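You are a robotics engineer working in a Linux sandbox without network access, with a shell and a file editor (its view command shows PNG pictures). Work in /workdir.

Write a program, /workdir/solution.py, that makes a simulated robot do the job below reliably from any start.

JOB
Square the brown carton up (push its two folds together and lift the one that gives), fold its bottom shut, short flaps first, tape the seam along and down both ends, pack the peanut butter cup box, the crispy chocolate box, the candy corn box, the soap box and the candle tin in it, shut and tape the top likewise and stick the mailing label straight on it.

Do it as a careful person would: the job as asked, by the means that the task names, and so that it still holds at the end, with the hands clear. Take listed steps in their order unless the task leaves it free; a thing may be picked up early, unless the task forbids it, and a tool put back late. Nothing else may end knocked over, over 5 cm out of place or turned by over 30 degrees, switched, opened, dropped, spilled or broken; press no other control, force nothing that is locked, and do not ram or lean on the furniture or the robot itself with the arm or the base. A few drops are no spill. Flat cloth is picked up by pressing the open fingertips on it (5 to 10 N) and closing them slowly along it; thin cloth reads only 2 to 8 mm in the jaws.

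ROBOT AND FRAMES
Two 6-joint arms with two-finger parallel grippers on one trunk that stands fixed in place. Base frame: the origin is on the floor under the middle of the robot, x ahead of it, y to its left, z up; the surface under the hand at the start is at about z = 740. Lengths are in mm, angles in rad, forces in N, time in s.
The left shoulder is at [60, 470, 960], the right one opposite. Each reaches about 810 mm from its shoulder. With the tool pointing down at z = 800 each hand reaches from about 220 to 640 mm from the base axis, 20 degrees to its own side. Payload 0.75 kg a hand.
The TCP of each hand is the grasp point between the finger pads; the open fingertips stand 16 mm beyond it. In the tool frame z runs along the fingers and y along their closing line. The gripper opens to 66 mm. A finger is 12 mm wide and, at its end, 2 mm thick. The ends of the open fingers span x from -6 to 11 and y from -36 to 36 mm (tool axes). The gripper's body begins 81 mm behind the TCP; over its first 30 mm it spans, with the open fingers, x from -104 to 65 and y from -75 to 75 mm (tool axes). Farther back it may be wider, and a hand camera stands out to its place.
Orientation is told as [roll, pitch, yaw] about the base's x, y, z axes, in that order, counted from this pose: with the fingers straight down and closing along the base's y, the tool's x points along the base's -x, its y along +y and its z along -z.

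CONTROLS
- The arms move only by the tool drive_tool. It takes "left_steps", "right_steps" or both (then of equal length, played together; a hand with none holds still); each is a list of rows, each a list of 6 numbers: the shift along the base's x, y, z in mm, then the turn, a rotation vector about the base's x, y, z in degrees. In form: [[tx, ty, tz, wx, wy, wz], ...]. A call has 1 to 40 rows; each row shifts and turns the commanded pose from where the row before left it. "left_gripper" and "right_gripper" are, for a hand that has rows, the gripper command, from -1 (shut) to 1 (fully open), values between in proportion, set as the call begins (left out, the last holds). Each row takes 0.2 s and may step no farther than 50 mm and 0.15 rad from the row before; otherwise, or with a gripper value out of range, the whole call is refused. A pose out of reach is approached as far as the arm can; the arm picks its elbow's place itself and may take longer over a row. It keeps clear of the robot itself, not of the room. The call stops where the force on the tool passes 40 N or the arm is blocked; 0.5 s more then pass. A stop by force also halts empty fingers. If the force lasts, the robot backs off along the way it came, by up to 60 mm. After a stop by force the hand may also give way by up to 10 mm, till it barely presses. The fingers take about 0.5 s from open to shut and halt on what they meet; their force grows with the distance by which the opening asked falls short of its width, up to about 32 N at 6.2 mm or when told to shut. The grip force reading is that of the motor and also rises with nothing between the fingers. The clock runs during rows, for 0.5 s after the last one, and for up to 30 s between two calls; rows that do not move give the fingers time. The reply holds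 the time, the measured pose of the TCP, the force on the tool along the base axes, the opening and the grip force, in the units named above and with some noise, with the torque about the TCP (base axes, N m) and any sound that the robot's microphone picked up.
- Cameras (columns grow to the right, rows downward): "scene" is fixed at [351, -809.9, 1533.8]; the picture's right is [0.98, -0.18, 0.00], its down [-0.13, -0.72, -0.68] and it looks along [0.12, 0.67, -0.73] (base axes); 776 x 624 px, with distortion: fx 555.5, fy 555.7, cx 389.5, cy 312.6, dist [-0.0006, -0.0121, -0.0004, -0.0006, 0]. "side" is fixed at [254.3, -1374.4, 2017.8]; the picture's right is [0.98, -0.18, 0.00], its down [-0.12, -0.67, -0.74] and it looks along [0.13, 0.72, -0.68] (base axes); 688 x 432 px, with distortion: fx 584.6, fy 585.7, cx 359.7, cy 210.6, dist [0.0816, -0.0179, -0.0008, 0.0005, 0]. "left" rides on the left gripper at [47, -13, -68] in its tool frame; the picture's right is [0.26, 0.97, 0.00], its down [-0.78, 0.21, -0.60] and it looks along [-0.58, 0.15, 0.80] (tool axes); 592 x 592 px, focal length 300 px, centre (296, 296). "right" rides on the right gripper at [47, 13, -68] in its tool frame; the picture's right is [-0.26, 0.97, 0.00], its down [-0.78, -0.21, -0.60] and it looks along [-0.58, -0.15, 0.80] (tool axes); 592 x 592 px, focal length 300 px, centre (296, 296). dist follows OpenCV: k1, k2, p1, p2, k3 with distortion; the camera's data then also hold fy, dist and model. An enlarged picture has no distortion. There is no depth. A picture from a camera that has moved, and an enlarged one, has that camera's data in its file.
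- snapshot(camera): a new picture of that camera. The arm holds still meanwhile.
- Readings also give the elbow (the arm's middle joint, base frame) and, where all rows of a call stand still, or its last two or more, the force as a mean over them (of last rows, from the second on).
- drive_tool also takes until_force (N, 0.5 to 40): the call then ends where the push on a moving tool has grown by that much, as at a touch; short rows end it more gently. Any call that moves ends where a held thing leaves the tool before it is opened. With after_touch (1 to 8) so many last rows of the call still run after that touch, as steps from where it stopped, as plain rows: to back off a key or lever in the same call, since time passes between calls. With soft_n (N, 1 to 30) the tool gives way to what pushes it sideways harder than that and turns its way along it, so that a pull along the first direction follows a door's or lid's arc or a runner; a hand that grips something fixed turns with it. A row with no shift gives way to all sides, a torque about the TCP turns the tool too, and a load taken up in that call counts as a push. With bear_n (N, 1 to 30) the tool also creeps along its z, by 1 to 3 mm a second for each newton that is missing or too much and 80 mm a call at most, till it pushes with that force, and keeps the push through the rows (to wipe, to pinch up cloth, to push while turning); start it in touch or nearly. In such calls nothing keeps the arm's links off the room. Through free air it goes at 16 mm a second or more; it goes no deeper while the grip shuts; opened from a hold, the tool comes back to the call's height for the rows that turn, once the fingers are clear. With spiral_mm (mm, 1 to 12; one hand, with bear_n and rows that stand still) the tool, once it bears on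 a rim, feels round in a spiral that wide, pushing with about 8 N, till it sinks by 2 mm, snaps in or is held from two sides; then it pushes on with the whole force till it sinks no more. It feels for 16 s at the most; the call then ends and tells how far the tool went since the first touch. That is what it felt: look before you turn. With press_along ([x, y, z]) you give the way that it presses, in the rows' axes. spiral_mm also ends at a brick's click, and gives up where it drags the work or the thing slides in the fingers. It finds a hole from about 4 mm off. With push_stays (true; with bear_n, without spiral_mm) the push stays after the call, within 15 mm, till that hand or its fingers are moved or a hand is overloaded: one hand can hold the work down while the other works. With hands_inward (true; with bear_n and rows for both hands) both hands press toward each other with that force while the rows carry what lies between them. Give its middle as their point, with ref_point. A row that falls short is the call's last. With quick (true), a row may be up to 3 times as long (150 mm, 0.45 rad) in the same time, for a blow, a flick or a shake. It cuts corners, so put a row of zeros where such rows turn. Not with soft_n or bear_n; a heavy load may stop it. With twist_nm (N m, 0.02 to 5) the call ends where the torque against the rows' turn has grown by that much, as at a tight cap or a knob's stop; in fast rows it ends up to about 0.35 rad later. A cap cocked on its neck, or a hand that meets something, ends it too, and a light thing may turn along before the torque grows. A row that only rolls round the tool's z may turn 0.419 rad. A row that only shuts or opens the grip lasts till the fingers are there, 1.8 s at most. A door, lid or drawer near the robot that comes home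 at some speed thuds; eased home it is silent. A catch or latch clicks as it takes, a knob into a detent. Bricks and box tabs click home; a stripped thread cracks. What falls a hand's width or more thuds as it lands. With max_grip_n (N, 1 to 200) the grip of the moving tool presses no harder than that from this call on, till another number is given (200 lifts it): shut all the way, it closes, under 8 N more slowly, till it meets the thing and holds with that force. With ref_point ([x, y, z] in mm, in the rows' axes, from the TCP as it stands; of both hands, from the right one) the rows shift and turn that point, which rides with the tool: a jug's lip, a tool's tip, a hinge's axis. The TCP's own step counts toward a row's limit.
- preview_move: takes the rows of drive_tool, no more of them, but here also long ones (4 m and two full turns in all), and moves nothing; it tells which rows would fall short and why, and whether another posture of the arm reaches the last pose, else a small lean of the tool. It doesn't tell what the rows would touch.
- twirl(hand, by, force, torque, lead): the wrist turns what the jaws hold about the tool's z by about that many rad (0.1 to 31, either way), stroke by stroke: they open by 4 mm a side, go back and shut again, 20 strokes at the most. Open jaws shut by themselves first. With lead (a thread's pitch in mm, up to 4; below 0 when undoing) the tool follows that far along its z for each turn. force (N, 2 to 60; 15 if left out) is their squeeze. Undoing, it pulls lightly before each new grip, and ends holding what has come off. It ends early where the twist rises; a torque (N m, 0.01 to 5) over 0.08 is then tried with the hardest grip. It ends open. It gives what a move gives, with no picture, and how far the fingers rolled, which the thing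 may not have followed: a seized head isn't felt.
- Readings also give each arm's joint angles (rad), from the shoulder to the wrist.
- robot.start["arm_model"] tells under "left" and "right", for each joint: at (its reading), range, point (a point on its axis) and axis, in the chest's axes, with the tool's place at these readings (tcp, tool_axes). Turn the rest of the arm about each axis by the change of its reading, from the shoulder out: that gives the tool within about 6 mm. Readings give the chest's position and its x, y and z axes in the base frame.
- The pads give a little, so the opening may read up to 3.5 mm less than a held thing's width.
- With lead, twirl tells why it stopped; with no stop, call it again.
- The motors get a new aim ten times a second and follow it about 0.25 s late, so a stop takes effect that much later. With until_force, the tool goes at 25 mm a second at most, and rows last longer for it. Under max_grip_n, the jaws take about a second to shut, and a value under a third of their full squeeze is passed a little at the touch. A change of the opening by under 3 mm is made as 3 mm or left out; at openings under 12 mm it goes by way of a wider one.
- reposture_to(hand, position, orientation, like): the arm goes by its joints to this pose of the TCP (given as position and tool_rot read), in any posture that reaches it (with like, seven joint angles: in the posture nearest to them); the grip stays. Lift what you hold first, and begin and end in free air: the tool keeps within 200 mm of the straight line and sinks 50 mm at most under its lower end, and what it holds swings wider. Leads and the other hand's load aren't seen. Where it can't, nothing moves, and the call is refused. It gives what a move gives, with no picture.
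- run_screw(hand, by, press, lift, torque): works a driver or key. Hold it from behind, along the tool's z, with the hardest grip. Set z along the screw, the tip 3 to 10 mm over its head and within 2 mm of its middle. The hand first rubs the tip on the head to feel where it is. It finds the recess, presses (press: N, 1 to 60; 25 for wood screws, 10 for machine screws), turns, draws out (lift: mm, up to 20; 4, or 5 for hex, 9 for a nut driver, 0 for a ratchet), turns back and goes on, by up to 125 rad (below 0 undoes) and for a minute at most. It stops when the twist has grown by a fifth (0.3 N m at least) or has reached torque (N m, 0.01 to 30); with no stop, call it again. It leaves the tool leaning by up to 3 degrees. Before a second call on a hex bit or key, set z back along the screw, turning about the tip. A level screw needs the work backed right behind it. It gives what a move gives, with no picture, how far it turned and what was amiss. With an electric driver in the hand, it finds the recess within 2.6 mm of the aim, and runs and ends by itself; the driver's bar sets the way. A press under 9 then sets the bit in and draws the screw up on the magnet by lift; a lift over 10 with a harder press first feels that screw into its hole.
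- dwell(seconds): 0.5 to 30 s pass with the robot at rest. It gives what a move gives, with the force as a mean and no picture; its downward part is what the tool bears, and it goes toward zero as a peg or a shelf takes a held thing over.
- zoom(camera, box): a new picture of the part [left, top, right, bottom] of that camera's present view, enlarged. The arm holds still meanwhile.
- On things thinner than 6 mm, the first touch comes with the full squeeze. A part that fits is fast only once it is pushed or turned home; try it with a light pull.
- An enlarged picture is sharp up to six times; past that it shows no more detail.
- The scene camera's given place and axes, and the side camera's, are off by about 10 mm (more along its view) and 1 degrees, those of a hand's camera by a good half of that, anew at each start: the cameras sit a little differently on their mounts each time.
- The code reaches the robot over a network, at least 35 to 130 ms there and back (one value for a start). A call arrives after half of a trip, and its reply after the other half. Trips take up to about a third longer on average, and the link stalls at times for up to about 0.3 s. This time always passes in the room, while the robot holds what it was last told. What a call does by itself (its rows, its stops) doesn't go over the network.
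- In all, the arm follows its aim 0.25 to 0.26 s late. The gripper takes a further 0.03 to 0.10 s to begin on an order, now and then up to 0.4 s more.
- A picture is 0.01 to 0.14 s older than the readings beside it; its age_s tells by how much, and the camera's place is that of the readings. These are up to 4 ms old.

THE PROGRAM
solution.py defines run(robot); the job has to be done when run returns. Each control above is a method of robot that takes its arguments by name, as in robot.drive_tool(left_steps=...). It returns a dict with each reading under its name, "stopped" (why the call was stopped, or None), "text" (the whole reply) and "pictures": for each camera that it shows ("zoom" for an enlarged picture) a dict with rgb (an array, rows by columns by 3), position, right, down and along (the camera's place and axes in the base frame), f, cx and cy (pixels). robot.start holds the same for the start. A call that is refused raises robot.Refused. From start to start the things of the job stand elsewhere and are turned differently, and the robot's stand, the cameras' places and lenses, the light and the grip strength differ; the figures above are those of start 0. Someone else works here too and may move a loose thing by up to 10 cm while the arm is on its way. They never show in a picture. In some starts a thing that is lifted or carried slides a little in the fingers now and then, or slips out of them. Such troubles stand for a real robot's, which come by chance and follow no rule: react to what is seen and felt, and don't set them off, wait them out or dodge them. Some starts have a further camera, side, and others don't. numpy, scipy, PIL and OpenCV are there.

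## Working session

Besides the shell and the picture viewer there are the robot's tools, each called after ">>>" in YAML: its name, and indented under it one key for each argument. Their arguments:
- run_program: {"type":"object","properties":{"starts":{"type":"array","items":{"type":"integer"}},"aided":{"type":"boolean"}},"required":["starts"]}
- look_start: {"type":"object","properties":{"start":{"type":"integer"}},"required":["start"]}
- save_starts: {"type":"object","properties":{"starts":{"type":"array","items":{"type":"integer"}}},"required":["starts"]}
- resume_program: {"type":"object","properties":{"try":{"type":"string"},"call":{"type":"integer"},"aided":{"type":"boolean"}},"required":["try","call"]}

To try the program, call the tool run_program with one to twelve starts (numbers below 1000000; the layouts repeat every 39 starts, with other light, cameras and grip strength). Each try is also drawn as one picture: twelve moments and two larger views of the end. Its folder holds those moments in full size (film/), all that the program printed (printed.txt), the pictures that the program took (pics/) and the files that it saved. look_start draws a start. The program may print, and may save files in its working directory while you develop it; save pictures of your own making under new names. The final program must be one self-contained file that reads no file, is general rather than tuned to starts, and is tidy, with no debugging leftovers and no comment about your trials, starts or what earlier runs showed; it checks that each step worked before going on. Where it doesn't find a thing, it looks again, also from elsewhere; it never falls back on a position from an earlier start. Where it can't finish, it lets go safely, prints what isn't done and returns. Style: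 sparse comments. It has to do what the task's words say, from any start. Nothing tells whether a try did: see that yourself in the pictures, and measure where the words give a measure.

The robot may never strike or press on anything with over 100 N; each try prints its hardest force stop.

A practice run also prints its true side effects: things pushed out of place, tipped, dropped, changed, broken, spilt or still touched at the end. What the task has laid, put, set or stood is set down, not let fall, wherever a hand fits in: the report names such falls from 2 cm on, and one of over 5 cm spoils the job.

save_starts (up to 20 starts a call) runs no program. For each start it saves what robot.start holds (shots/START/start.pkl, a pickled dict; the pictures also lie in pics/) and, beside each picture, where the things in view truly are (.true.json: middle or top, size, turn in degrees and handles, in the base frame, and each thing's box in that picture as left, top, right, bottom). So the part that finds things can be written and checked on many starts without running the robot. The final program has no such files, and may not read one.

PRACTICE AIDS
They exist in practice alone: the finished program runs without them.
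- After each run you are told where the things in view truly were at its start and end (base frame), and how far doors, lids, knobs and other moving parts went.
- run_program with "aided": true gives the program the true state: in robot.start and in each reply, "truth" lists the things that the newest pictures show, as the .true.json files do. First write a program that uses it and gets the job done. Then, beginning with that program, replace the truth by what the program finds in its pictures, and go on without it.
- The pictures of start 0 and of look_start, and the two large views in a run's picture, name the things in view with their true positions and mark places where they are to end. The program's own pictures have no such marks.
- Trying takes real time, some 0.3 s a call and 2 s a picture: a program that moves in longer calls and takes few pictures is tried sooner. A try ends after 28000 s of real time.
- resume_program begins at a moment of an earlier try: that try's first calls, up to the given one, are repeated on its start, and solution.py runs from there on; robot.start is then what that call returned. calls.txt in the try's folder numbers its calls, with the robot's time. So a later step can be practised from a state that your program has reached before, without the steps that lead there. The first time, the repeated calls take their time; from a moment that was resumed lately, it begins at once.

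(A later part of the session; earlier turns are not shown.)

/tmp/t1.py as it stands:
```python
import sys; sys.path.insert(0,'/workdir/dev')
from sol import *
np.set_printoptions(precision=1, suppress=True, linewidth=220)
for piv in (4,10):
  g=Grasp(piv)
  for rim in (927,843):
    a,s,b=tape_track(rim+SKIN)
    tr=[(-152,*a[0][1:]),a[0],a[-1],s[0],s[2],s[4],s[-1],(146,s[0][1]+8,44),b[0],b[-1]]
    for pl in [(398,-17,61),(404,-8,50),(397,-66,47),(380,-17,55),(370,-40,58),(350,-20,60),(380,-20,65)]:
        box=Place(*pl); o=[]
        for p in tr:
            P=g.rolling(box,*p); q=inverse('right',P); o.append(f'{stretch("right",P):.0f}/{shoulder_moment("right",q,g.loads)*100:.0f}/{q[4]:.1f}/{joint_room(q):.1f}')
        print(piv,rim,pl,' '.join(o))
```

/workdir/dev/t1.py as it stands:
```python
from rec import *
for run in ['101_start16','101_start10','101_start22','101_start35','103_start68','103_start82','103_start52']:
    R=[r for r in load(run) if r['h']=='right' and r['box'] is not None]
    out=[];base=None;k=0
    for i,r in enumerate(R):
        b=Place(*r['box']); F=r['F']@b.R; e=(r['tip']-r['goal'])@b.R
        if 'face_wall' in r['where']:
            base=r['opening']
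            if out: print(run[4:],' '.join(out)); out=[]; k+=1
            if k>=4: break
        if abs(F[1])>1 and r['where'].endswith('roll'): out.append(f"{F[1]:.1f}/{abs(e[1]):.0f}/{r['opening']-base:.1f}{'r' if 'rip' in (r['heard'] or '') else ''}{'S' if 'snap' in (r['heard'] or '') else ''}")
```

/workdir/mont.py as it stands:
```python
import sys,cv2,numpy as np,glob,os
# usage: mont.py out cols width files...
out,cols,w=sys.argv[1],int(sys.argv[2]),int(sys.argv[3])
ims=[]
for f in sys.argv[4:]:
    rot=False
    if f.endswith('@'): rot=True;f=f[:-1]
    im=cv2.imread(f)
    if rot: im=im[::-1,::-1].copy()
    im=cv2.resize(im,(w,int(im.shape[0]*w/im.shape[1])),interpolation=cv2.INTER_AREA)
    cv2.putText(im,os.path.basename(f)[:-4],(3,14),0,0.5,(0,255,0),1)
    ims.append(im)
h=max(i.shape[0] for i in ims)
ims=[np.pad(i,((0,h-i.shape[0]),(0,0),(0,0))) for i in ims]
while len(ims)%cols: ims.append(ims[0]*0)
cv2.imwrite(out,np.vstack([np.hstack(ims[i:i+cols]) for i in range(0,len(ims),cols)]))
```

```bash
cd /workdir && cat src/b_rig.py src/e_plan.py
```

```text
# ---------------------------------------------------------------- motion

class Arm:
    """Turns true poses into commands, allowing for the joints' offsets, softness and friction."""

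    def __init__(self, hand, reply):
        self.hand = hand
        self.true = Calibration(hand)
        self.point, self.loads = TIP, []
        self.read(reply)
        self.restart()

    def read(self, reply):
        self.angles = np.delete(reply[self.hand + '_joint angles'], 2)
        self.opening = reply[self.hand + '_opening']
        self.reading = Pose(reply[self.hand + '_position'],
                            Rotation.from_euler('xyz', reply[self.hand + '_tool_rot']).as_matrix() @ DOWN)

    def restart(self):
        self.sent, self.goal, self.q = self.reading, self.pose, self.angles + self.true.offsets
        self.lead, self.trim, self.adrift = np.zeros(6), ZERO, True

    def recalibrate(self, true):
        self.q, self.true = self.q + true.offsets - self.true.offsets, true
        self.goal = true.forward(self.q)

    @property
    def pose(self):
        return self.true.forward(self.angles + self.true.offsets)

    @property
    def tip(self):
        return self.pose.at(self.point)

    @property
    def error(self):
        return self.goal.at(self.point) - self.tip

    @property
    def skew(self):
        return np.degrees(norm(to_rotvec(self.goal.R @ self.pose.R.T)))

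    def command(self, goal, q):
        """The push is cut down where a joint would give so far that the arm counts as blocked."""
        for share in steps(1, 0.5, 0.04):
            give = deflection(self.hand, q, self.loads + [(-share * goal.F, self.point)])
            ahead = self.lead * (FRICTION + GEAR_LOSS * np.abs(give)) - give
            if np.abs(ahead[:5]).max() < 0.105:
                break
        return forward(self.hand, q + ahead - self.true.offsets)

    def check(self, path):
        q = self.q
        for goal in path:
            q = self.true.inverse(goal, q)
            if joint_room(q) < -0.05 or stretch(self.hand, goal) > REACH + 30:
                raise Trouble(f'the {self.hand} hand cannot reach {goal.p.round()}')

    def row(self, goal):
        q = self.true.inverse(goal + self.trim, self.q)
        self.lead = np.where(np.abs(q - self.q) > 0.0015, np.sign(q - self.q), self.lead)
        self.goal, self.q = goal, q
        command = self.command(goal, q)
        row = np.r_[command.p - self.sent.p, np.degrees(to_rotvec(command.R @ self.sent.R.T))]
        row /= max(1, norm(row[:3]) / 49.5, norm(row[3:]) / 8.5)
        row = np.r_[row[:3].round(1), row[3:].round(2)]
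        self.sent = Pose(self.sent.p + row[:3], from_rotvec(np.radians(row[3:])) @ self.sent.R)
        return row.tolist()

    def between(self, a, b, share):
        R = from_rotvec(to_rotvec(b.R @ a.R.T) * share) @ a.R
        start = a.at(self.point)
        return placed(start + (b.at(self.point) - start) * share, R, a.F + (b.F - a.F) * share, self.point)


def by_hand(make):
    return {h: make(h) for h in HANDS}


class Rig:
    def __init__(self, robot):
        self.robot = robot
        self.arms = by_hand(lambda h: Arm(h, robot.start))
        self.heard = ''

    def call(self, control, **arguments):
        try:
            reply = getattr(self.robot, control)(**arguments)
        except self.robot.Refused as refusal:
            self.halt(refusal)
        if control != 'snapshot':
            for arm in self.arms.values():
                arm.read(reply)
                arm.adrift |= 'out of reach' in reply['text']
            self.heard += reply.get('heard') or ''
        return reply

    def halt(self, reason):
        for arm in self.arms.values():
            arm.restart()
        raise Trouble(str(reason))

    def drive(self, paths, **options):
        rows = {h + '_steps': [self.arms[h].row(goal) for goal in path] for h, path in paths.items()}
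        if stopped := self.call('drive_tool', **rows, **options)['stopped']:
            self.halt(stopped)

    def move(self, ways, speed=28, turn=6, **options):
        """Straight lines through the poses given for each hand; speed and turn are per row."""
        ways = {h: [self.arms[h].goal] + (way if isinstance(way, list) else [way]) for h, way in ways.items()}
        paths = {h: [] for h in ways}
        for i in range(1, max(map(len, ways.values()))):
            legs = {h: (way[min(i, len(way)) - 1], way[min(i, len(way) - 1)]) for h, way in ways.items()}
            count = int(np.ceil(max(max(norm(b.p - a.p) / speed, norm(b.F - a.F) / 2.5, 0.1,
                                        np.degrees(norm(to_rotvec(b.R @ a.R.T))) / turn) for a, b in legs.values())))
            for h, leg in legs.items():
                paths[h] += [self.arms[h].between(*leg, (k + 1) / count) for k in range(count)]
        for h, path in paths.items():
            self.arms[h].check(path)
        for i in range(0, max(map(len, paths.values())), 40):
            self.drive({h: path[i:i + 40] for h, path in paths.items()}, **options)

    def swing(self, goals, turn=7.5, arch=0, **options):
        """A move by the joints into the usual wrist posture, lifted where the fingertips would dip."""
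        turns = {h: self.arms[h].true.inverse(goal) - self.arms[h].q for h, goal in goals.items()}
        shares = steps(0, 1, 0.08 / (np.abs(list(turns.values())).max() + 1e-6))[1:]

        def on_way(h, share):
            arm = self.arms[h]
            pose = arm.true.forward(arm.q + share * turns[h])
            dip = min(arm.goal.at(TIP)[2], goals[h].at(TIP)[2]) - pose.at(TIP)[2]
            return pose + (max(0, dip) + arch * sin(180 * share)) * Z
        for h in goals:
            self.arms[h].trim = ZERO
        self.move({h: [on_way(h, share) for share in shares] for h in goals}, 42, turn, **options)

    def reposture(self, hand, goal):
        """A move by the robot's own planner; after it, the commanded pose is known exactly."""
        arm = self.arms[hand]
        q = arm.true.inverse(goal)
        arm.lead, arm.trim = np.zeros(6), ZERO
        command = arm.command(goal, q)
        position, angles = command.p.round(1), Rotation.from_matrix(command.R @ DOWN).as_euler('xyz').round(4)
        reply = self.call('reposture_to', hand=hand, position=position.tolist(), orientation=angles.tolist(),
                          like=np.insert(q - arm.true.offsets, 2, 0).round(3).tolist())
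        if reply['stopped']:
            self.halt(reply['stopped'])
        arm.goal, arm.q, arm.adrift = goal, arm.true.inverse(goal, arm.angles), False
        arm.sent = Pose(position, Rotation.from_euler('xyz', angles).as_matrix() @ DOWN)

    def correct(self, hand, axes=np.eye(3), gain=0.7):
        """Takes a part of the present error along the given axes into the coming rows."""
        arm, axes = self.arms[hand], np.reshape(axes, (-1, 3))
        arm.trim = np.clip(arm.trim + gain * axes.T @ (axes @ arm.error), -20, 20)

    def settle(self, hands, tolerance=2.0, axes=np.eye(3)):
        for _ in range(3):
            off = [h for h in hands if norm(np.reshape(axes, (-1, 3)) @ self.arms[h].error) > tolerance]
            if not off:
                return
            for h in off:
                self.correct(h, axes)
            self.drive({h: [self.arms[h].goal] for h in off})

    def grip(self, hands, opening, rows=2, **options):
        orders = {h + '_gripper': min(1.0, opening / 33 - 1) for h in hands}
        self.drive({h: [self.arms[h].goal] * rows for h in hands}, **orders, **options)

    def wait(self, seconds):
        self.call('dwell', seconds=seconds)


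# ---------------------------------------------------------------- where to work

def best_place(wishes, start):
    """The place near the given one at which the wishes, each above zero where unmet, are met best."""
    def misfit(x):
        return norm(np.r_[np.maximum(wishes(Place(*x)), 0), 0.04 * (x - start.values) * (1, 1, 3)])
    x = start.values
    for size in (30, 12):
        simplex = x + size * vec([0, 0, 0], [1, 0, 0], [0, 1, 0], [0, 0, 0.25])
        x = minimize(misfit, x, method='Nelder-Mead', options=dict(initial_simplex=simplex, xatol=1, fatol=0.2)).x
    return Place(*x)


def strains(poses):
    return [strain(h, pose) for h in HANDS for pose in poses[h]]


def pinch_style(spot, depth):
    return easiest(lambda style: max(strain(h, pinching(h, spot, depth, style, 90, 12)) for h in HANDS), PINCHES)


def tape_track(top):
    """Up one end, along the seam and down the other end: the roller's t and z, the handle's lean, the rips heard."""
    wall, z = HALF_T + SKIN + ROLLER, top + ROLLER
    return ([(-wall, top - drop, lean, rips) for rips, (drop, lean) in enumerate([(46, -7), (29, -6), (10, -3)], 1)],
            [(t, z, np.interp(t, [-106, -55, 114], [4, 15, 36]), (t + 132) // 20)
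             for t in (-106, -83, -55, -20, 15, 50, 80, 114)],
            [(wall, top - drop, lean, rips) for rips, (drop, lean) in enumerate([(12, 46), (31, 48), (48, 48)], 1)])


def room_needed(carton):
    """The rectangles that the carton and the hands at it take up."""
    if carton.shape in RIM:
        return [(carton.place, np.add(FOOTPRINT, 45))]
    return [(carton.place.moved(45), (HALF_OPEN + 45, HALF_FLAT)), (carton.place, (30, HALF_FLAT + 110))]


class Bench:
    """What is known of the table and of the things on it."""

    def __init__(self, edge, boards, gun, label, treats):
        self.edge, self.boards, self.gun, self.label, self.treats = edge, boards, gun, label, treats

    def treat_outlines(self, but=None):
        return [(place, (t.length / 2, t.width / 2)) for t, place in self.treats.items() if t is not but]

    def crowding(self, place, half, overhang, margin=12):
        corners = place.corners(half)
        others = self.boards + self.treat_outlines() + [(self.gun.moved(-141, 50), (153, 62))]
        return [2 * excess for excess in [-overhang - self.edge.local(corners)[:, 0].min(),
                                          max(margin - apart(place, half, *other) for other in others)]]

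    def room_to_stand(self, box, overhang):
        corners = box.corners(FOOTPRINT)
        return self.crowding(box, FOOTPRINT, overhang) + [2 * (PLATFORM_EDGE + 8 - corners[:, 0].min()),
                                                          (-8 - self.edge.local(corners)[:, 0].min()) / 10]

    def room_to_pinch(self, box, depth, spot):
        style = pinch_style(spot, depth)
        corners = box.corners((HALF_DEPTH + FLAP, HALF_T))
        return [PLATFORM_EDGE + 8 - corners[:, 0].min()] + strains(
            both(lambda h, out: pinching(h, box, depth, style, out=out), (0, 62)))

    def room_to_fold(self, box, rim):
        return (strains(both(lambda h, angle: on_short_flap(h, box, rim, angle), (0, 150)))
                + strains(both(lambda h, angle: on_long_flap(h, box, rim, angle), (0,)))
                + strains(both(lambda h, out: caging(h, box, rim, out), (0,))))

    def room_to_set_down(self, box, depth):
        style = pinch_style(box, depth)
        return strains(both(lambda h, out: pinching(h, box, depth, style, 90, 12, out), (0,)))

    def middle(self, yaw=0):
        return Place(385, 0, yaw)

    def dragged(self, flat, spot):
        """Where the carton is pushed to while its walls rise, so that there is room to pinch it then."""
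        shift = np.clip(flat.at(0, 85)[1] - spot.c[1], 105, 170)
        lack = max(self.room_to_pinch(flat.moved(0, 85 - shift), HALF_DEPTH + FLAP, spot))
        return flat.moved(np.interp(lack, [-30, 0, 90], [0, 30, 90]), -shift)

    def spot_for_flat(self, flat, spot):
        def wishes(flat):
            end, fingers = self.dragged(flat, spot), (50, HALF_FLAT + 24)
            return (self.crowding(flat, (HALF_OPEN, HALF_FLAT), 70, 3) + self.crowding(flat, fingers, 70, 0)
                    + [2 * (ROLL - flat.moved(0, -HALF_FLAT - 30).gap((52, 30), self.gun.at(*ROLL_AT)))]
                    + [max(-apart(place, (42, HALF_FLAT + hand), *other) for other in self.treat_outlines())
                       for place, hand in ((flat, 88), (flat.toward(end, 0.8), 124), (end, 130))]
                    + [(flat.at(0, HALF_FLAT * side)[0] - 425) / 2 for side in (1, -1)]
                    + [(350 - flat.at(0, -HALF_FLAT)[0]) / 2]
                    + [strain('left', backing(flat, 2)), strain('left', backing(end, 90))]
                    + [strain('right', raising(flat, 2)), strain('right', raising(end, 137))]
                    + self.room_to_pinch(end.moved(0, 85), HALF_DEPTH + FLAP, spot))
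        if max(wishes(flat)) <= 4:
            return flat
        return best_place(wishes, Place(405, flat.c[1], 0))

    def spot_for_bottom(self):
        return best_place(lambda box: self.room_to_stand(box, 30) + self.room_to_fold(box, RIM['bottom up'])
                          + self.room_to_set_down(box, HALF_DEPTH + FLAP), self.middle())

    def spot_for_taping(self, now, rim):
        grasp, (first_end, seam, second_end) = Grasp(10), tape_track(rim + SKIN)
        track = [(-148, *first_end[0][1:]), seam[0], seam[2], (144, *second_end[0][1:]), second_end[-1]]

        def wishes(box):
            return (self.room_to_stand(box, 65) + self.room_to_stand(now.toward(box, 0.6), 80)
                    + [1.5 * (strain('right', grasp.rolling(box, *point[:3]), grasp.loads) + 10) for point in track]
                    + [strain('left', straddling(box, rim)), strain('left', steadying(box, rim))]
                    + strains(both(lambda h, out: caging(h, box, rim, out), (0,))))
        return best_place(wishes, self.middle(54))

    def spot_for_lying(self, spot):
        def wishes(box):
            return (self.crowding(box, (HALF_DEPTH + SKIN, HALF_T), 10) + self.crowding(box.moved(-43), (94, 124), 110)
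                    + self.room_to_pinch(box, HALF_DEPTH + SKIN, spot)
                    + strains(both(lambda h, out: clamping(h, box, 90, out=out), (0,))))
        return best_place(wishes, Place(max(425, spot.c[0]), spot.c[1], 0))

    def spot_for_packing(self):
        def wishes(box):
            return (self.room_to_stand(box, 45) + self.room_to_fold(box, RIM['upright'])
                    + self.room_to_set_down(box, HALF_DEPTH + SKIN)
                    + [strain('left', stowing(treat, box, 42, 940)) for treat in TREATS[:2]]
                    + [122 - min(box.gap(FOOTPRINT, place.at()) for place in self.treats.values())])
        return best_place(wishes, self.middle())

    def grazed(self, poses):
        """The treats that the end of the gripper's body comes near at these poses."""
        points = np.array([pose.at(point) for pose in poses for point in GRIPPER_END])
        return [t for t, (place, half) in zip(self.treats, self.treat_outlines())
                if np.maximum(place.gap(half, points), points[:, 2] - BOARD - t.height).min() < 7]

    def spot_for_treat(self, treat, lean, taken):
        """A free and level place within easy reach of the left hand, off the rectangles that are taken."""
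        half, start = (treat.length / 2, treat.width / 2), self.treats[treat]
        farthest = max(self.edge.local(board.corners(size))[:, 1].max() for board, size in self.boards)

        def cost(place):
            corners = place.corners(half)
            return max([25 - self.edge.local(corners)[:, 0].min(), self.edge.local(corners)[:, 1].max() - farthest]
                       + [30 - apart(place, half, *other) for other in self.treat_outlines(but=treat) + taken]
                       + [4 + min(-apart(place, half, board, size), board.gap(size, corners).max())
                          for board, size in self.boards]
                       + [strain('left', holding(treat, place.at(z=BOARD), place.R, angle)) / 2
                          for angle in (lean, treat.lean)])
        places = [Place(x, y, bearing(SHOULDER['left'] - vec(x, y, 0)) - turn)
                  for x in range(300, 630, 15) for y in range(200, 620, 15) for turn in (25, 0, 50)
                  if norm(SHOULDER['left'][:2] - (x, y)) < 570]
        return easiest(cost, sorted(places, key=lambda place: norm(place.c - start.c)))

    def room_to_take(self, gun, home):
        """Whether the hand gets to the gun's handle without meeting the label's feeder or the robot."""
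        pose, usual = Grasp().lying(gun), Grasp().lying(home)
        points = pose.p + FINGERS @ pose.R.T
        return (self.label.moved(14).gap((71, 60), points).min() > 4
                and strain('right', pose) < max(0, strain('right', usual)) + 10)

    def level(self, place):
        return BOARD if any(board.gap(half, place.at()) < 0 for board, half in self.boards) else TABLE
```

```bash
cd /workdir && python3 mont.py v/a.png 2 776 runs/123_start199/film/03_80s.png runs/123_start199/film/04_99s.png runs/123_start199/film/05_120s.png runs/123_start199/film/06_216s.png; sed -n 1,140p src/d_paths.py; head -30 runs/123_start199/log.txt | cut -c1-250
```

```text
# ---------------------------------------------------------------- poses

GRIPPER_BODY = vec([65, 12, -96], [65, -12, -96], [25, 75, -100], [25, -75, -100], [-113, 0, -140], [35, 0, -200])
GRIPPER_END = vec([-34, 75, -79], [-4, 75, -79], [25, 75, -79])
FINGERS = vec([4, 27, 16], [4, -27, 16], [24, 45, -38], [24, -45, -38], [-27, 51, -55], [-27, -51, -55])


def leaning(heading, lean, roll=0):
    """Fingers down, the wrist leaning toward a heading; unrolled, the hand's camera is on the low side."""
    return rot(Z, heading) @ rot(Y, lean) @ FORWARD @ rot(Z, roll)


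def bearing(v):
    return np.degrees(np.arctan2(v[1], v[0]))


def strain(hand, pose, loads=()):
    """Above zero, the pose is near the end of what the arm can do; roughly in mm."""
    q, body = inverse(hand, pose), pose.p + GRIPPER_BODY @ pose.R.T
    return max(stretch(hand, pose) - 575, 200 * (0.15 - joint_room(q)), 100 * (0.3 - q[4]),
               400 * (shoulder_moment(hand, q, loads) - 1.47),
               PLATFORM_EDGE + 6 - body[body[:, 2] < PLATFORM_TOP + 6, 0].min(initial=1000))


def easiest(cost, choices):
    """The first choice that costs nothing, else the cheapest."""
    costs = []
    for choice in choices:
        costs.append(cost(choice))
        if costs[-1] <= 0:
            return choice
    return choices[int(np.argmin(costs))]


def reachable(hand, make, choices):
    return make(easiest(lambda choice: strain(hand, make(choice)), choices))


def both(make, values):
    return by_hand(lambda h: [make(h, value) for value in values])


def raised(hand, pose, z):
    """The pose lifted till the fingertips are at z, and drawn toward the shoulder where that is out of reach."""
    pose = Pose(pose.p + max(0, z - pose.at(TIP)[2]) * Z, pose.R)
    inward = (SHOULDER[hand] - pose.at(-WRIST * Z)) * (1, 1, 0)
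    return pose + 1.15 * max(0, stretch(hand, pose) - 580) * unit(inward)


def watching(hand, target, heading, distance, height):
    """The pose that shows a target in the part of the picture that the fingers leave free."""
    R = leaning(heading + 5 * SIDE[hand], np.degrees(np.arctan2(distance, height - target[2])) - 13)
    return placed(vec(*target[:2], height) + distance * rot(Z, heading) @ X, R, point=MOUNT_AT[hand])


def lookout(hand, place, top, turn=0):
    heading = bearing(SHOULDER[hand] - place.at()) + (turn - 12) * SIDE[hand]
    target, height = place.at(z=(TABLE + top) / 2), max(1060, top + 165)
    return reachable(hand, lambda distance: watching(hand, target, heading, distance, height), (250, 275, 300, 325))


def facing_end(hand, box, top):
    """The pose that shows the end wall on this hand's side."""
    target = box.at(0, HALF_T * SIDE[hand], top - 15)
    return watching(hand, target, box.yaw + (70 if hand == 'left' else -140), 190, top + 135)


STATIONS = [(400, 330, 1010, 0, 0, 0), (380, 510, 1020, 5, -5, 12), (420, 400, 960, -28, 12, -35),
            (430, 190, 970, -25, -18, -10), (350, 260, 1050, 18, -10, -55), (470, 250, 950, 10, 15, 25),
            (400, 150, 1030, -35, -5, -60)]


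def station(hand, index, attempt=0):
    """Poses that show the whole table from differing postures; they are others at each attempt."""
    change = attempt * vec(0, 15, 12, 3, -4, 0) * (-1) ** (index + attempt)
    x, y, z, about_x, about_y, about_z = STATIONS[index] + change
    s = SIDE[hand]
    return Pose(vec(x, s * y, z), rot(Z, s * about_z) @ from_rotvec(np.radians([s * about_x, about_y, 0])) @ DOWN)


SQUEEZE = [10, 20, 40, 60, 90, 115], [16, 11, 8, 7, 4.5, 1]


def on_flat(hand, flat, above=0, force=0):
    return flat.tip((0, 110 * SIDE[hand], 752 + above), leaning(90 * SIDE[hand], 33), -force * Z)


def backing(flat, angle, gap=0, above=0, force=1):
    """The shut left fingers at the fold that stays on the table, while the walls stand at that angle."""
    push = -np.interp(angle, *SQUEEZE) * Y + np.interp(angle, [14, 28], [1, 0]) * vec(0, 2.5, -4)
    p = 0, HALF_FLAT + 3 * sin(angle) + gap, np.interp(angle, [20, 31, 60, 90], [742, 745, 749, 752]) + above
    return flat.tip(p, rot(X, -np.interp(angle, [40, 85], [30, 46])) @ DOWN, force * push, vec(4, -2, 16))


def raising(flat, angle, gap=0, above=0, force=1):
    """One right fingertip in the hinge of the fold that gives, the other one over the upper wall."""
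    def make(angle, roll):
        p = -4, -36 - 170 * cos(angle) - gap, 741.5 + 170 * sin(angle) + above
        down = np.interp(angle, [10, 26, 45, 80, 90, 135], [0, 1.5, 3.5, 5, 10, 9])
        R = rot(X, np.interp(angle, [80, 137], [9, roll])) @ rot(Y, -np.interp(angle, [10, 62], [0, 28])) @ DOWN
        return flat.tip(p, R, force * (np.interp(angle, *SQUEEZE) * Y - down * Z), vec(8, -33, 16))
    return make(angle, easiest(lambda roll: strain('right', make(137, roll)), range(9, 34, 4)) if angle > 80 else 9)


PINCHES = [(26, 25, 0), (21, 25, 0), (16, 25, 0), (11, 25, 0), (7, 25, 0), (7, 12, 4), (7, 0, 8)]


def pinching(hand, box, depth, style, angle=0, lift=0, out=0):
    """On the near short flaps of the lying carton, tipped up by that angle; it reaches depth beyond its middle."""
    tilt, height, splay = style
    tilt = 25 if out and not angle else tilt
    R, bend = box.R @ rot(Y, angle), rot(Z, -splay * SIDE[hand] * angle / 90)
    centre = box.at(z=TABLE + depth * sin(angle) + (HALF_N + SKIN) * cos(angle) + lift)
    axes = R @ bend @ leaning(180, 90 - tilt)
    return placed(centre + R @ (vec(-47, HALF_T * SIDE[hand], height) - 36 * bend @ X) - out * axes[:, 2], axes)


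def clamping(hand, box, angle=0, lift=0, out=0, force=0):
    """On the end walls of the carton that stands bottom up, tipped away from the robot by that angle."""
    s, R = SIDE[hand], box.R @ rot(Y, angle)
    centre = box.at(z=TABLE + (HALF_DEPTH + FLAP) * cos(angle) + (HALF_N + SKIN) * sin(angle) + lift)
    return placed(centre + R @ vec(-55, s * (HALF_T + SKIN + out), 9), R @ leaning(90 * s, 90), R @ (-s * force * Y))


def on_short_flap(hand, box, rim, angle, out=0):
    s, radius = SIDE[hand], 52
    normal = vec(0, s * cos(angle), sin(angle))
    p = vec(0, s * (HALF_T - radius * sin(angle)), rim - 4 + radius * cos(angle)) + (4 + out) * normal
    force = 0 if out else np.interp(angle, [0, 15, 90, 150], [0, 1.5, 3, 3.5])
    return box.tip(p, leaning(90 * s, min(45, 154 - angle), 180), -force * normal)


def bracing(box, rim, angle, out=0, gap=8, side=0):
    """One left finger on the short flap, the other one outside the far long wall."""
    pose = on_short_flap('left', box, rim, angle, out)
    return placed(pose.at(TIP) + (HALF_N + SKIN - 33 + gap) * box.n, box.R @ leaning(90, 62), pose.F - side * box.n)


-- find the things @0 t=0
  frame (-0.2, 1.8) turned 0.6 edge (200.0, 0.0) turned 0.4
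-- square the carton up @27 t=56
  [37] flat [353.5  44.1  12.1] d[ 6.5 -1.1] -0 sl2  s0.39
  STOP 60 square_up/push_folds stopped in row 3 (left hand): the force on the tool passed its limit at 43 N (the readings are from after the 
  PRINT Trying to square the carton up: stopped in row 3 (left hand): the force on the tool passed its limit at 43 N (the readings are from after the stop); the commanded pose is now the measured one
  [60] let_go | l [312.7 248.6 740.7] e[-0. -0. -0.] F[ 2.4 -2.   0.9] o0.0 | r [ 386.7 -122.   755.5] e[-0. -0. -0.] F[2.1 0.7 0.4] o65.9
  unseen s0.15
  [76] let_go | l [ 358.5  221.3 1003.2] e[-0.1  0.5 -0.4] F[-3.   2.1 -1.4] o65.7 | r [ 373.9 -131.9 1003.4] e[ 0.4 -0.5 -0.3] F[-2.2 -2.1 -0.9] o65.9
  unseen s0.24
  [90] let_go | l [ 357.2  219.9 1002.8] e[-1.3 -0.9 -0.9] F[-3.1  1.4 -1.2] o65.7 | r [ 373.5 -132.7 1002.1] e[ 0.  -1.3 -1.6] F[-4.3 -3.2 -0.8] o65.9
  unseen s0.23
  [104] let_go | l [ 359.5  220.1 1003.8] e[ 0.9 -0.6  0.1] F[-3.3  1.7 -2.1] o65.7 | r [ 373.  -131.9 1002.5] e[-0.5 -0.5 -1.1] F[-3.5 -2.3 -0.8] o65.9
  unseen s0.25
  [118] let_go | l [ 358.5  221.9 1005.2] e[-0.1  1.1  1.6] F[-1.9  0.8 -0.4] o65.7 | r [ 374.9 -131.3 1003.6] e[ 1.4  0.1 -0. ] F[-3.9 -2.5 -1.1] o65.9
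  unseen s0.24
  [132] let_go | l [ 359.7  219.9 1003.8] e[ 1.1 -0.9  0.1] F[-3.1  1.7 -1.1] o65.7 | r [ 373.7 -131.7 1003.9] e[ 0.2 -0.3  0.2] F[-3.  -3.7 -1.9] o65.9
  unseen s0.22
END ['square the carton up', 'stand it bottom up', "fold the bottom's short flaps", "fold the bottom's long flaps", 'tape the bottom', 'lay the carton on its side', 'stand it upright', 'pack the peanut butter cup box', 'pack the crispy chocolate box'
```

View /workdir/v/a.png

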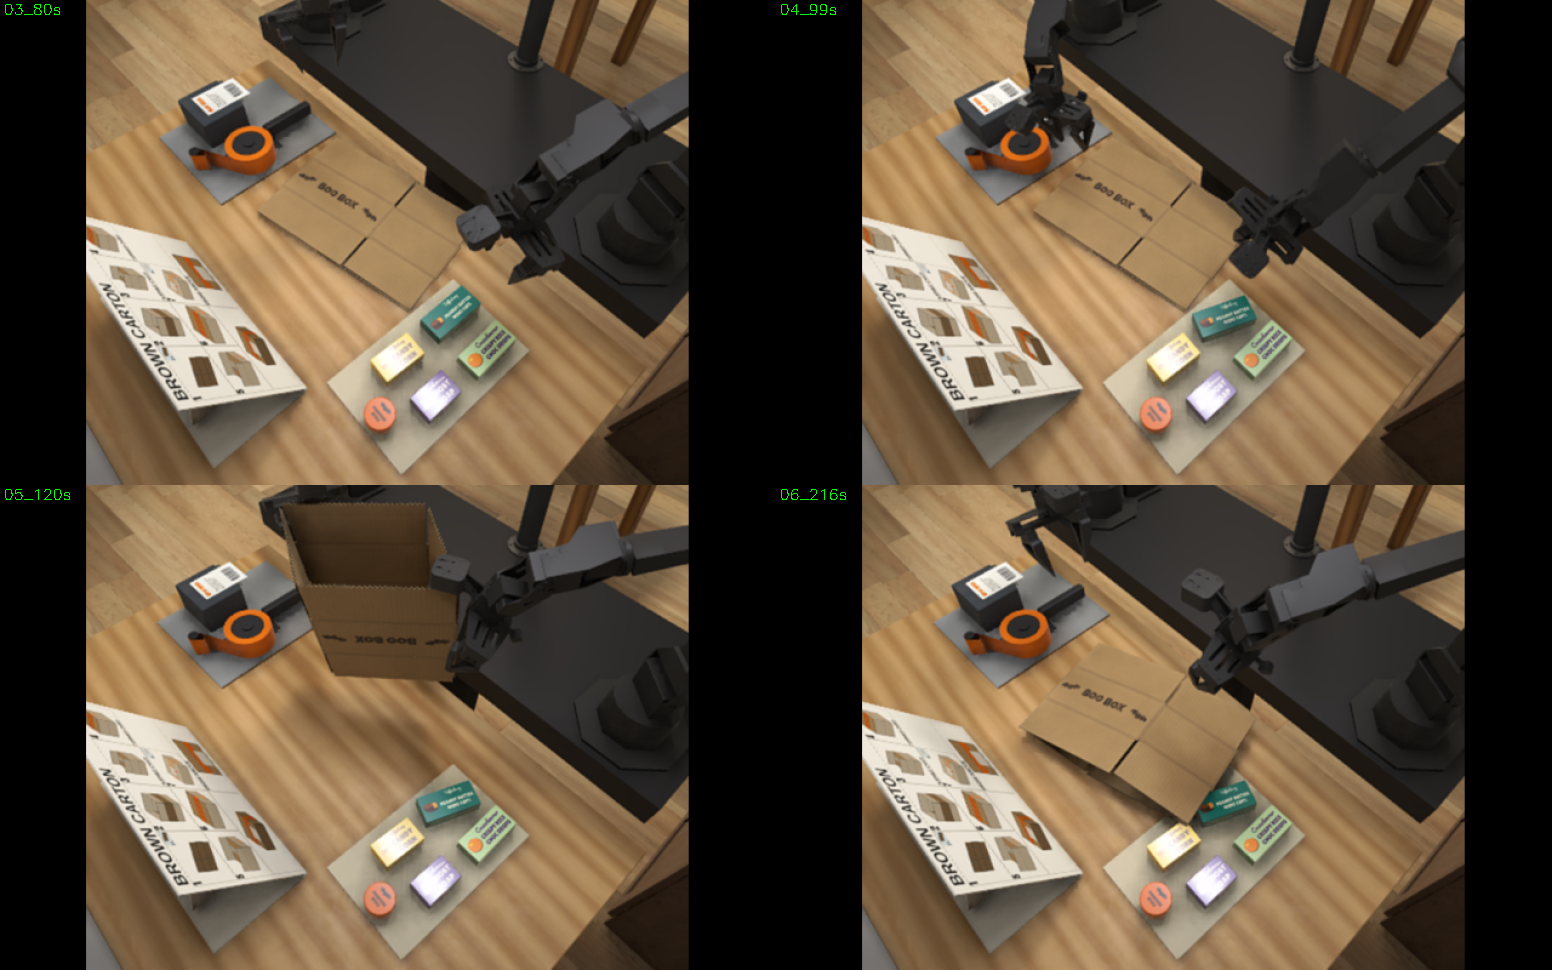

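```bash
cd /workdir && cat src/c1_things.py; sed -n 1,60p dev/rec.py; sed -n 1,203p src/a_geometry.py | head -90
```

```text
# ---------------------------------------------------------------- the things

TABLE, BOARD = 740, 746
PLATFORM_EDGE, PLATFORM_TOP = 182, 833
TOOL_BOARD, TREAT_BOARD = (165, 140), (160, 100)
HALF_N, HALF_T, HALF_DEPTH, SKIN, FLAP = 86.5, 121.5, 50.5, 2, 86
HALF_FLAT, HALF_OPEN = 205, 137
FOOTPRINT = (HALF_N + SKIN, HALF_T + SKIN)
RIM = {'bottom up': 927, 'upright': 843}
HEIGHT = {'flat': 760, 'tube': 917, 'bottom up': 1013, 'on its side': 917, 'upright': 929}
GUN_Z, ROLLER, ROLL, ROLL_AT = 775, 12.5, 54, vec(-105, 59.5, 0)
LABEL, LABEL_Z = (114, 76), 821

Treat = collections.namedtuple('Treat', 'name length width height colour n t base offset lean')
TREATS = [Treat('peanut butter cup box', 110, 52, 28, 'teal', -33, 32, 0, 0, 0),
          Treat('crispy chocolate box', 105, 50, 26, 'green', 33, 42, 0, 0, 0),
          Treat('candy corn box', 85, 50, 30, 'yellow', 33, 42, 26, 0, 0),
          Treat('soap box', 75, 50, 30, 'purple', -33, 70, 28, 17, 0),
          Treat('candle tin', 54, 54, 36, 'orange', -33, 0, 28, 0, 8)]


class Place:
    """A spot on the table with a heading. The carton's axes are n (across the seam), t (along it) and z."""

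    def __init__(self, x, y, yaw):
        self.c, self.yaw, self.R = vec(x, y, 0), yaw, rot(Z, yaw)
        self.n, self.t = self.R[:, 0], self.R[:, 1]

    @property
    def values(self):
        return vec(*self.c[:2], self.yaw)

    def at(self, n=0, t=0, z=0):
        return self.c + self.R @ vec(n, t, z)

    def world(self, points):
        return self.c + points @ self.R.T

    def local(self, points):
        return (points - self.c) @ self.R

    def moved(self, n=0, t=0, turn=0):
        return Place(*self.at(n, t)[:2], self.yaw + turn)

    def toward(self, other, share):
        return Place(*(self.values + (other.values - self.values) * share))

    def near(self, other, distance, turn):
        return norm(self.c - other.c) <= distance and abs(wrap(self.yaw - other.yaw)) <= turn

    def tip(self, p, R, F=ZERO, point=TIP):
        return placed(self.at(*p), self.R @ R, self.R @ F, point)

    def corners(self, half):
        return self.world(vec([1, 1, 0], [-1, 1, 0], [-1, -1, 0], [1, -1, 0]) * vec(*half, 0))

    def gap(self, half, points):
        """How far the points lie outside the rectangle that is centred here; below zero inside."""
        d = np.abs(self.local(points)[..., :2]) - half
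        return norm(np.maximum(d, 0), axis=-1) + np.minimum(d.max(-1), 0)


def apart(a, half_a, b, half_b):
    """The gap between two rectangles."""
    return max((np.abs(p.local(q.at())[:2]) - half_p - np.abs(p.R.T @ q.R)[:2, :2] @ half_q).max()
               for p, half_p, q, half_q in ((a, half_a, b, half_b), (b, half_b, a, half_a)))
"""rec.py RUN first last [l|r]: tip and error in the carton's axes"""
import sys,pickle; sys.path.insert(0,'/workdir/dev')
from sol import *
import glob
np.set_printoptions(precision=1, suppress=True, linewidth=220)
def load(run):
    f=open(glob.glob(f'/workdir/runs/{run}/rec.pkl')[0],'rb'); R=[]
    while True:
        try: R.append(pickle.load(f))
        except EOFError: return R
if __name__=='__main__':
    lo,hi=map(int,sys.argv[2:4])
    for r in load(sys.argv[1]):
        if lo<=r['n']<=hi and r['h'][0] in ''.join(sys.argv[4:5] or 'lr'):
            b=Place(*r['box']); I=lambda v:np.round(v).astype(int)
            print(r['n'],r['h'][0],r['where'].split('/')[-1],I(b.local(r['goal'])),'e',(r['tip']-r['goal'])@b.R,'r%.0f'%np.degrees(norm(to_rotvec(r['R']@r['GR'].T))),'F',I(r['F']@b.R),'read',I(np.array(r['force'])@b.R),'o%.0f'%r['opening'],*([(r['q']*100).round().astype(int)] if 'q' in sys.argv[5:] else []),r['heard'] or '')
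"""Squares, tapes, packs and labels the carton with both arms. Lengths in mm, angles in degrees (joints in rad)."""
import collections
import contextlib
import copy
import functools
import itertools

import cv2
import numpy as np
from scipy.optimize import least_squares, minimize
from scipy.spatial.transform import Rotation


class Trouble(Exception):
    """A step did not work."""


# ---------------------------------------------------------------- geometry

X, Y, Z = np.eye(3)
ZERO = np.zeros(3)
HANDS = ('left', 'right')
SIDE = {'left': 1, 'right': -1}
DOWN, FORWARD = np.diag([-1.0, 1.0, -1.0]), np.diag([1.0, -1.0, -1.0])
norm = np.linalg.norm


def vec(*values):
    return np.array(values, float)


def unit(v):
    return np.asarray(v, float) / norm(v)


def sin(degrees):
    return np.sin(np.radians(degrees))


def cos(degrees):
    return np.cos(np.radians(degrees))


def wrap(degrees, period=360):
    return (degrees + period / 2) % period - period / 2


def cross(a, b):
    return np.array([a[1] * b[2] - a[2] * b[1], a[2] * b[0] - a[0] * b[2], a[0] * b[1] - a[1] * b[0]])


def from_rotvec(w):
    return cv2.Rodrigues(np.asarray(w, float))[0]


def to_rotvec(R):
    return Rotation.from_matrix(R).as_rotvec()


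def rot(axis, degrees):
    return from_rotvec(unit(axis) * np.radians(degrees))


def aim(z, x=None, y=None):
    """Tool axes with the fingers along z and the x or y axis as near as can be to the one given."""
    z = unit(z)
    y = unit(cross(z, x) if y is None else y - z * (y @ z))
    return np.column_stack([cross(y, z), y, z])


def steps(first, last, size):
    return np.linspace(first, last, max(1, int(np.ceil(abs(last - first) / size))) + 1)


class Pose:
    """Place and axes of the TCP, with the force that the hand is to exert."""

    def __init__(self, p, R, F=ZERO):
        self.p, self.R, self.F = np.asarray(p, float), R, np.asarray(F, float)

    def __add__(self, shift):
        return Pose(self.p + shift, self.R, self.F)

    def at(self, point):
        return self.p + self.R @ point

    def __matmul__(self, other):
        return Pose(self.at(other.p), self.R @ other.R)

    @property
```

```bash
cd /workdir && cat dev/h.py; cat exp/full.py exp/t1.py; cat dev/t26.py
```

```text
"""harness: the real Job with logs; with aided runs also errors against the truth"""
import re,sys,os,pickle,time,traceback
from sol import *
import sol
from truth import *
np.set_printoptions(precision=1, suppress=True, linewidth=220)
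LOG=open('log.txt','a')
def log(*a): print(*a,file=LOG,flush=True)
sol.print=lambda *a: (log('  PRINT',*a),print(*a))
NOW=[None]
Place.__repr__=lambda s: f'({s.c[0]:.1f}, {s.c[1]:.1f}) turned {s.yaw:.1f}'
def rigid(A,B):
    a,b=A@(1,1j),B@(1,1j); r=((b-b.mean())*(a-a.mean()).conj()).sum(); r/=abs(r); t=b.mean()-r*a.mean()
    return Place(t.real,t.imag,np.degrees(np.angle(r)))
def carry(F,p): return Place(*F.world(p.c)[:2],p.yaw+F.yaw)
def wrapped(name,after):
    f=getattr(sol,name)
    def g(*a,**k):
        r=f(*a,**k); after(r,*a); return r
    setattr(sol,name,g)
def _found(p,views,model,guess,reach,turn,name,*a):
    s=NOW[0]
    if not s.bench:
        sup=min(support(views,m,p) for m in [model,*model.parts])
        if sup<(a[0] if a else .36)+.12: log(f'  weak {name} s{sup:.2f}')
        return
    T=s.seen; t=next((t for t in TREATS if t.name==name),None)
    q=true_treat(T,t) if t else true_gun(T) if name=='tape gun' else true_label(T)
    e=''
    if q and s.F: q=carry(s.F,q); d=q.local(p.c)[:2]; y=wrap(p.yaw-q.yaw,180)*(name!='candle tin'); e=f'err{d} {y:.1f}' if norm(d)>3.5 or abs(y)>2 or 'label' in name else ''
    sup=support(views,model,p); mv=norm(p.c-guess.c)
    if e or mv>6 or sup<0.55 or s.verbose: log(f'  [{s.count}] {name[:9]} moved{guess.local(p.c)[:2]} {wrap(p.yaw-guess.yaw,180):.0f} s{sup:.2f}',e)
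wrapped('found',_found)
wrapped('grasp_in',lambda g,*a: log(f'  grasp {g.pivot:.1f} {g.slide}'))
wrapped('hold_in',lambda h,*a: log('  hold',h.p-ON_LABEL.p,f'{np.degrees(to_rotvec(h.R@ON_LABEL.R.T))}'))
wrapped('bare_spots',lambda n,*a: log('  bare',n))
wrapped('fitted_carton',lambda r,*a: setattr(NOW[0],'share',max(r[1],NOW[0].share)))
class Stop(Exception): pass
class Watch(Job):
    verbose=False; until=None; F=None; share=0; peeks=False
    def __init__(s,robot,run=None,call=0):
        os.makedirs('st',exist_ok=True); os.makedirs('vw',exist_ok=True); s.count=call; s.seen={}; s.all={}; s.time=0; s.sounds=[]; NOW[0]=s
        if run: s.__dict__.update(pickle.load(open(f'/workdir/runs/{run}/st/{call}','rb'))); s.robot=robot
        else:
            Job.__init__(s,robot); s.cams={c:{**{k:v for k,v in p.items() if k!='rgb'},'shape':p['rgb'].shape} for c,p in robot.start['pictures'].items()}
        s.reply=robot.start
    def save(s): pickle.dump({k:v for k,v in s.__dict__.items() if k not in('robot','reply','until','verbose','peeks')},open(f'st/{s.count}','wb'))
    def drive(s,paths,**k):
        try: Job.drive(s,paths,**k)
        finally:
            with open('rec.pkl','ab') as f:
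                fr=[x for x in traceback.extract_stack() if x.filename.endswith('sol.py') and x.name in vars(Job)]
                for h in paths:
                    a=s.arms[h]; g=paths[h][-1]
                    pickle.dump(dict(n=s.count,h=h,q=a.angles,tip=a.tip,goal=g.at(a.point),F=g.F,R=a.pose.R,GR=g.R,force=s.reply.get(h+'_force'),opening=a.opening,trim=a.trim,heard=s.reply.get('heard'),
                        box=s.box and s.box.values,where='/'.join(x.name for x in fr[-2:]),line=fr[-1].lineno if fr else 0,t=s.time),f)
    def call(s,control,**k):
        r=Job.call(s,control,**k); s.count+=1
        if control!='snapshot': s.reply=r; s.time=r['time']; s.seen={}
        s.seen.update(names(r.get('truth'))); s.all.update(s.seen); s.truth=r.get('truth')
        if r.get('stopped'): log('  STOP',s.count,'/'.join(x.name for x in traceback.extract_stack() if x.name in vars(Job) and x.name[:4]!='work'),r['stopped'][:110])
        if control!='snapshot':
            odd=[l for l in r['text'].split('\n') if l.strip() and not re.match(r'(time|left_|right_|(left|right) joints allow|chest|heard|truth|stopped in|stops so far)',l.strip())]
            if odd and not r.get('stopped'): log('  TEXT',s.count,'/'.join(x.name for x in traceback.extract_stack() if x.name in vars(Job) and x.name[:4]!='work'),' / '.join(odd).replace('out of reach, approached as far as the arm can','OOR')[:170])
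            if s.verbose: open('texts.txt','a').write(f"#{s.count} {[k for k in r]}\n{r['text']}\n")
        if r.get('heard'): s.sounds.append(f"{s.count}:{r['heard'].replace('rip','r').replace(', ','').replace('snap','S')}")
        return r
    def snapshot(s,h):
        v=Job.snapshot(s,h); v.n=s.count
        pickle.dump(({k:x for k,x in v.__dict__.items() if k!='rgb'},s.truth,s.carton,s.expected,s.kinds),open(f'vw/{s.count:03d}','wb')); return v
    def inspect(s):
        s.share=0; e=s.expected; kinds=s.kinds
        try: V=Job.inspect(s)
        except Trouble: log('  unseen',f's{s.share:.2f}'); raise
        c=s.carton; T=s.seen
        if s.F is None and s.all:
            A=s.all; Q=[(true_treat(A,t),p) for t,p in s.bench.treats.items()]+[(true_label(A),s.bench.label),(true_box(A,'flat',None)[0],e.place)]
            Q=[(a.c[:2],b.c[:2]) for a,b in Q if a]; s.F=rigid(*map(np.array,zip(*Q))); log('  frame',s.F,'edge',s.bench.edge)
        o=f'  [{s.count}] {c.shape[:4]} {c.place.values} d{e.place.local(c.place.c)[:2]} {c.place.yaw-e.place.yaw:.0f} sl{c.slant:.0f} '+' '.join(f'{k[0][0]}{k[1][0].upper()}{c.angles[k]:.0f}' for k in FLAPS if k[0] in kinds)+f' s{s.share:.2f}'+'*'*(len(V)//2-1)
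        try: r=s.F and true_box(T,c.shape,c.place)
        except Exception: r=None
        if r:
            q=carry(s.F,r[0]); d=q.local(c.place.c)[:2]; y=wrap(c.place.yaw-q.yaw,180); w=T.get(C+' left wall',{}).get('now',c.slant)
            if norm(d)>3 or abs(y)>1.5 or min(abs(w-c.slant),abs(180-w-c.slant))>4: o+=f' ERR{d} {y:.1f} wall{w:.0f}'
            o+=''.join(f' TRUE {k[0][0]}{k[1][0].upper()}{v:.0f}' for k,v in r[1].items() if k[0] in kinds and abs(v-c.angles[k])>5 and not(k[0]=='long' and v>85))
        if norm(e.place.c-c.place.c)>2 or kinds or 'ERR' in o or s.share<.3 or s.verbose: log(o)
        return V
    def work_on(s,name,action):
        if s.until and s.until in name and not s.attempt: raise Stop
        s.save(); log(f'-- {name}{" #%d"%s.attempt*bool(s.attempt)} @{s.count} t={s.time:.0f}'); s.sounds=[]
        r=Job.work_on(s,name,action)
        if s.sounds: log('  heard',' '.join(s.sounds)[:500])
        if s.peeks: s.peek(name.replace(' ','_').replace("'",''))
        return r
    def let_go(s):
        s.status('let_go'); Job.let_go(s)
    def go(s,until=None):
        s.until=until
        try: r=s.work(); log('END',r or 'DONE',f'@{s.count} t={s.time:.0f}')
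        except Stop: s.save(); log('END until',s.count)
        except Exception: log('END crash',traceback.format_exc()[-900:])
    def status(s,tag='',hands=HANDS):
        t=f'  [{s.count}] {tag}'
        for h in hands:
            a=s.arms[h]; t+=f' | {h[0]} {a.tip} e{-a.error} F{np.array(s.reply.get(h+"_force",0))} o{a.opening}'
        log(t)
    def peek(s,tag='',cam='scene',at=(430,0,830),r=330):
        c=s.cams[cam]; P=(vec(*at)-c['position'])@np.column_stack([c['right'],c['down'],c['along']]); u=P[:2]/P[2]*c['f']+(c['cx'],c['cy']); k=r*c['f']/norm(P); H,W=c['shape'][:2]
        box=[int(max(0,u[0]-k)),int(max(0,u[1]-k*.8)),int(min(W,u[0]+k)),int(min(H,u[1]+k*.8))]
        r=s.robot.zoom(camera=cam,box=box); s.count+=1
        cv2.imwrite(f'p{s.count:03d}_{tag}.png',r['pictures']['zoom']['rgb'][:,:,::-1]); s.seen.update(names(r.get('truth')))
def run(robot):
    Watch(robot).go()
def run(robot):
    Watch(robot).go(until='lay the carton')
import sys; sys.path.insert(0,'/workdir/dev')
from sim import *
for n in range(39):
    B,flat=bench(n); spot=B.spot_for_bottom(); p=B.spot_for_flat(flat,spot)
    print(n,np.round(p.values).astype(int),'same'*(p is flat),int(p.at(0,205)[0]),int(p.at(0,-205)[0]))
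```

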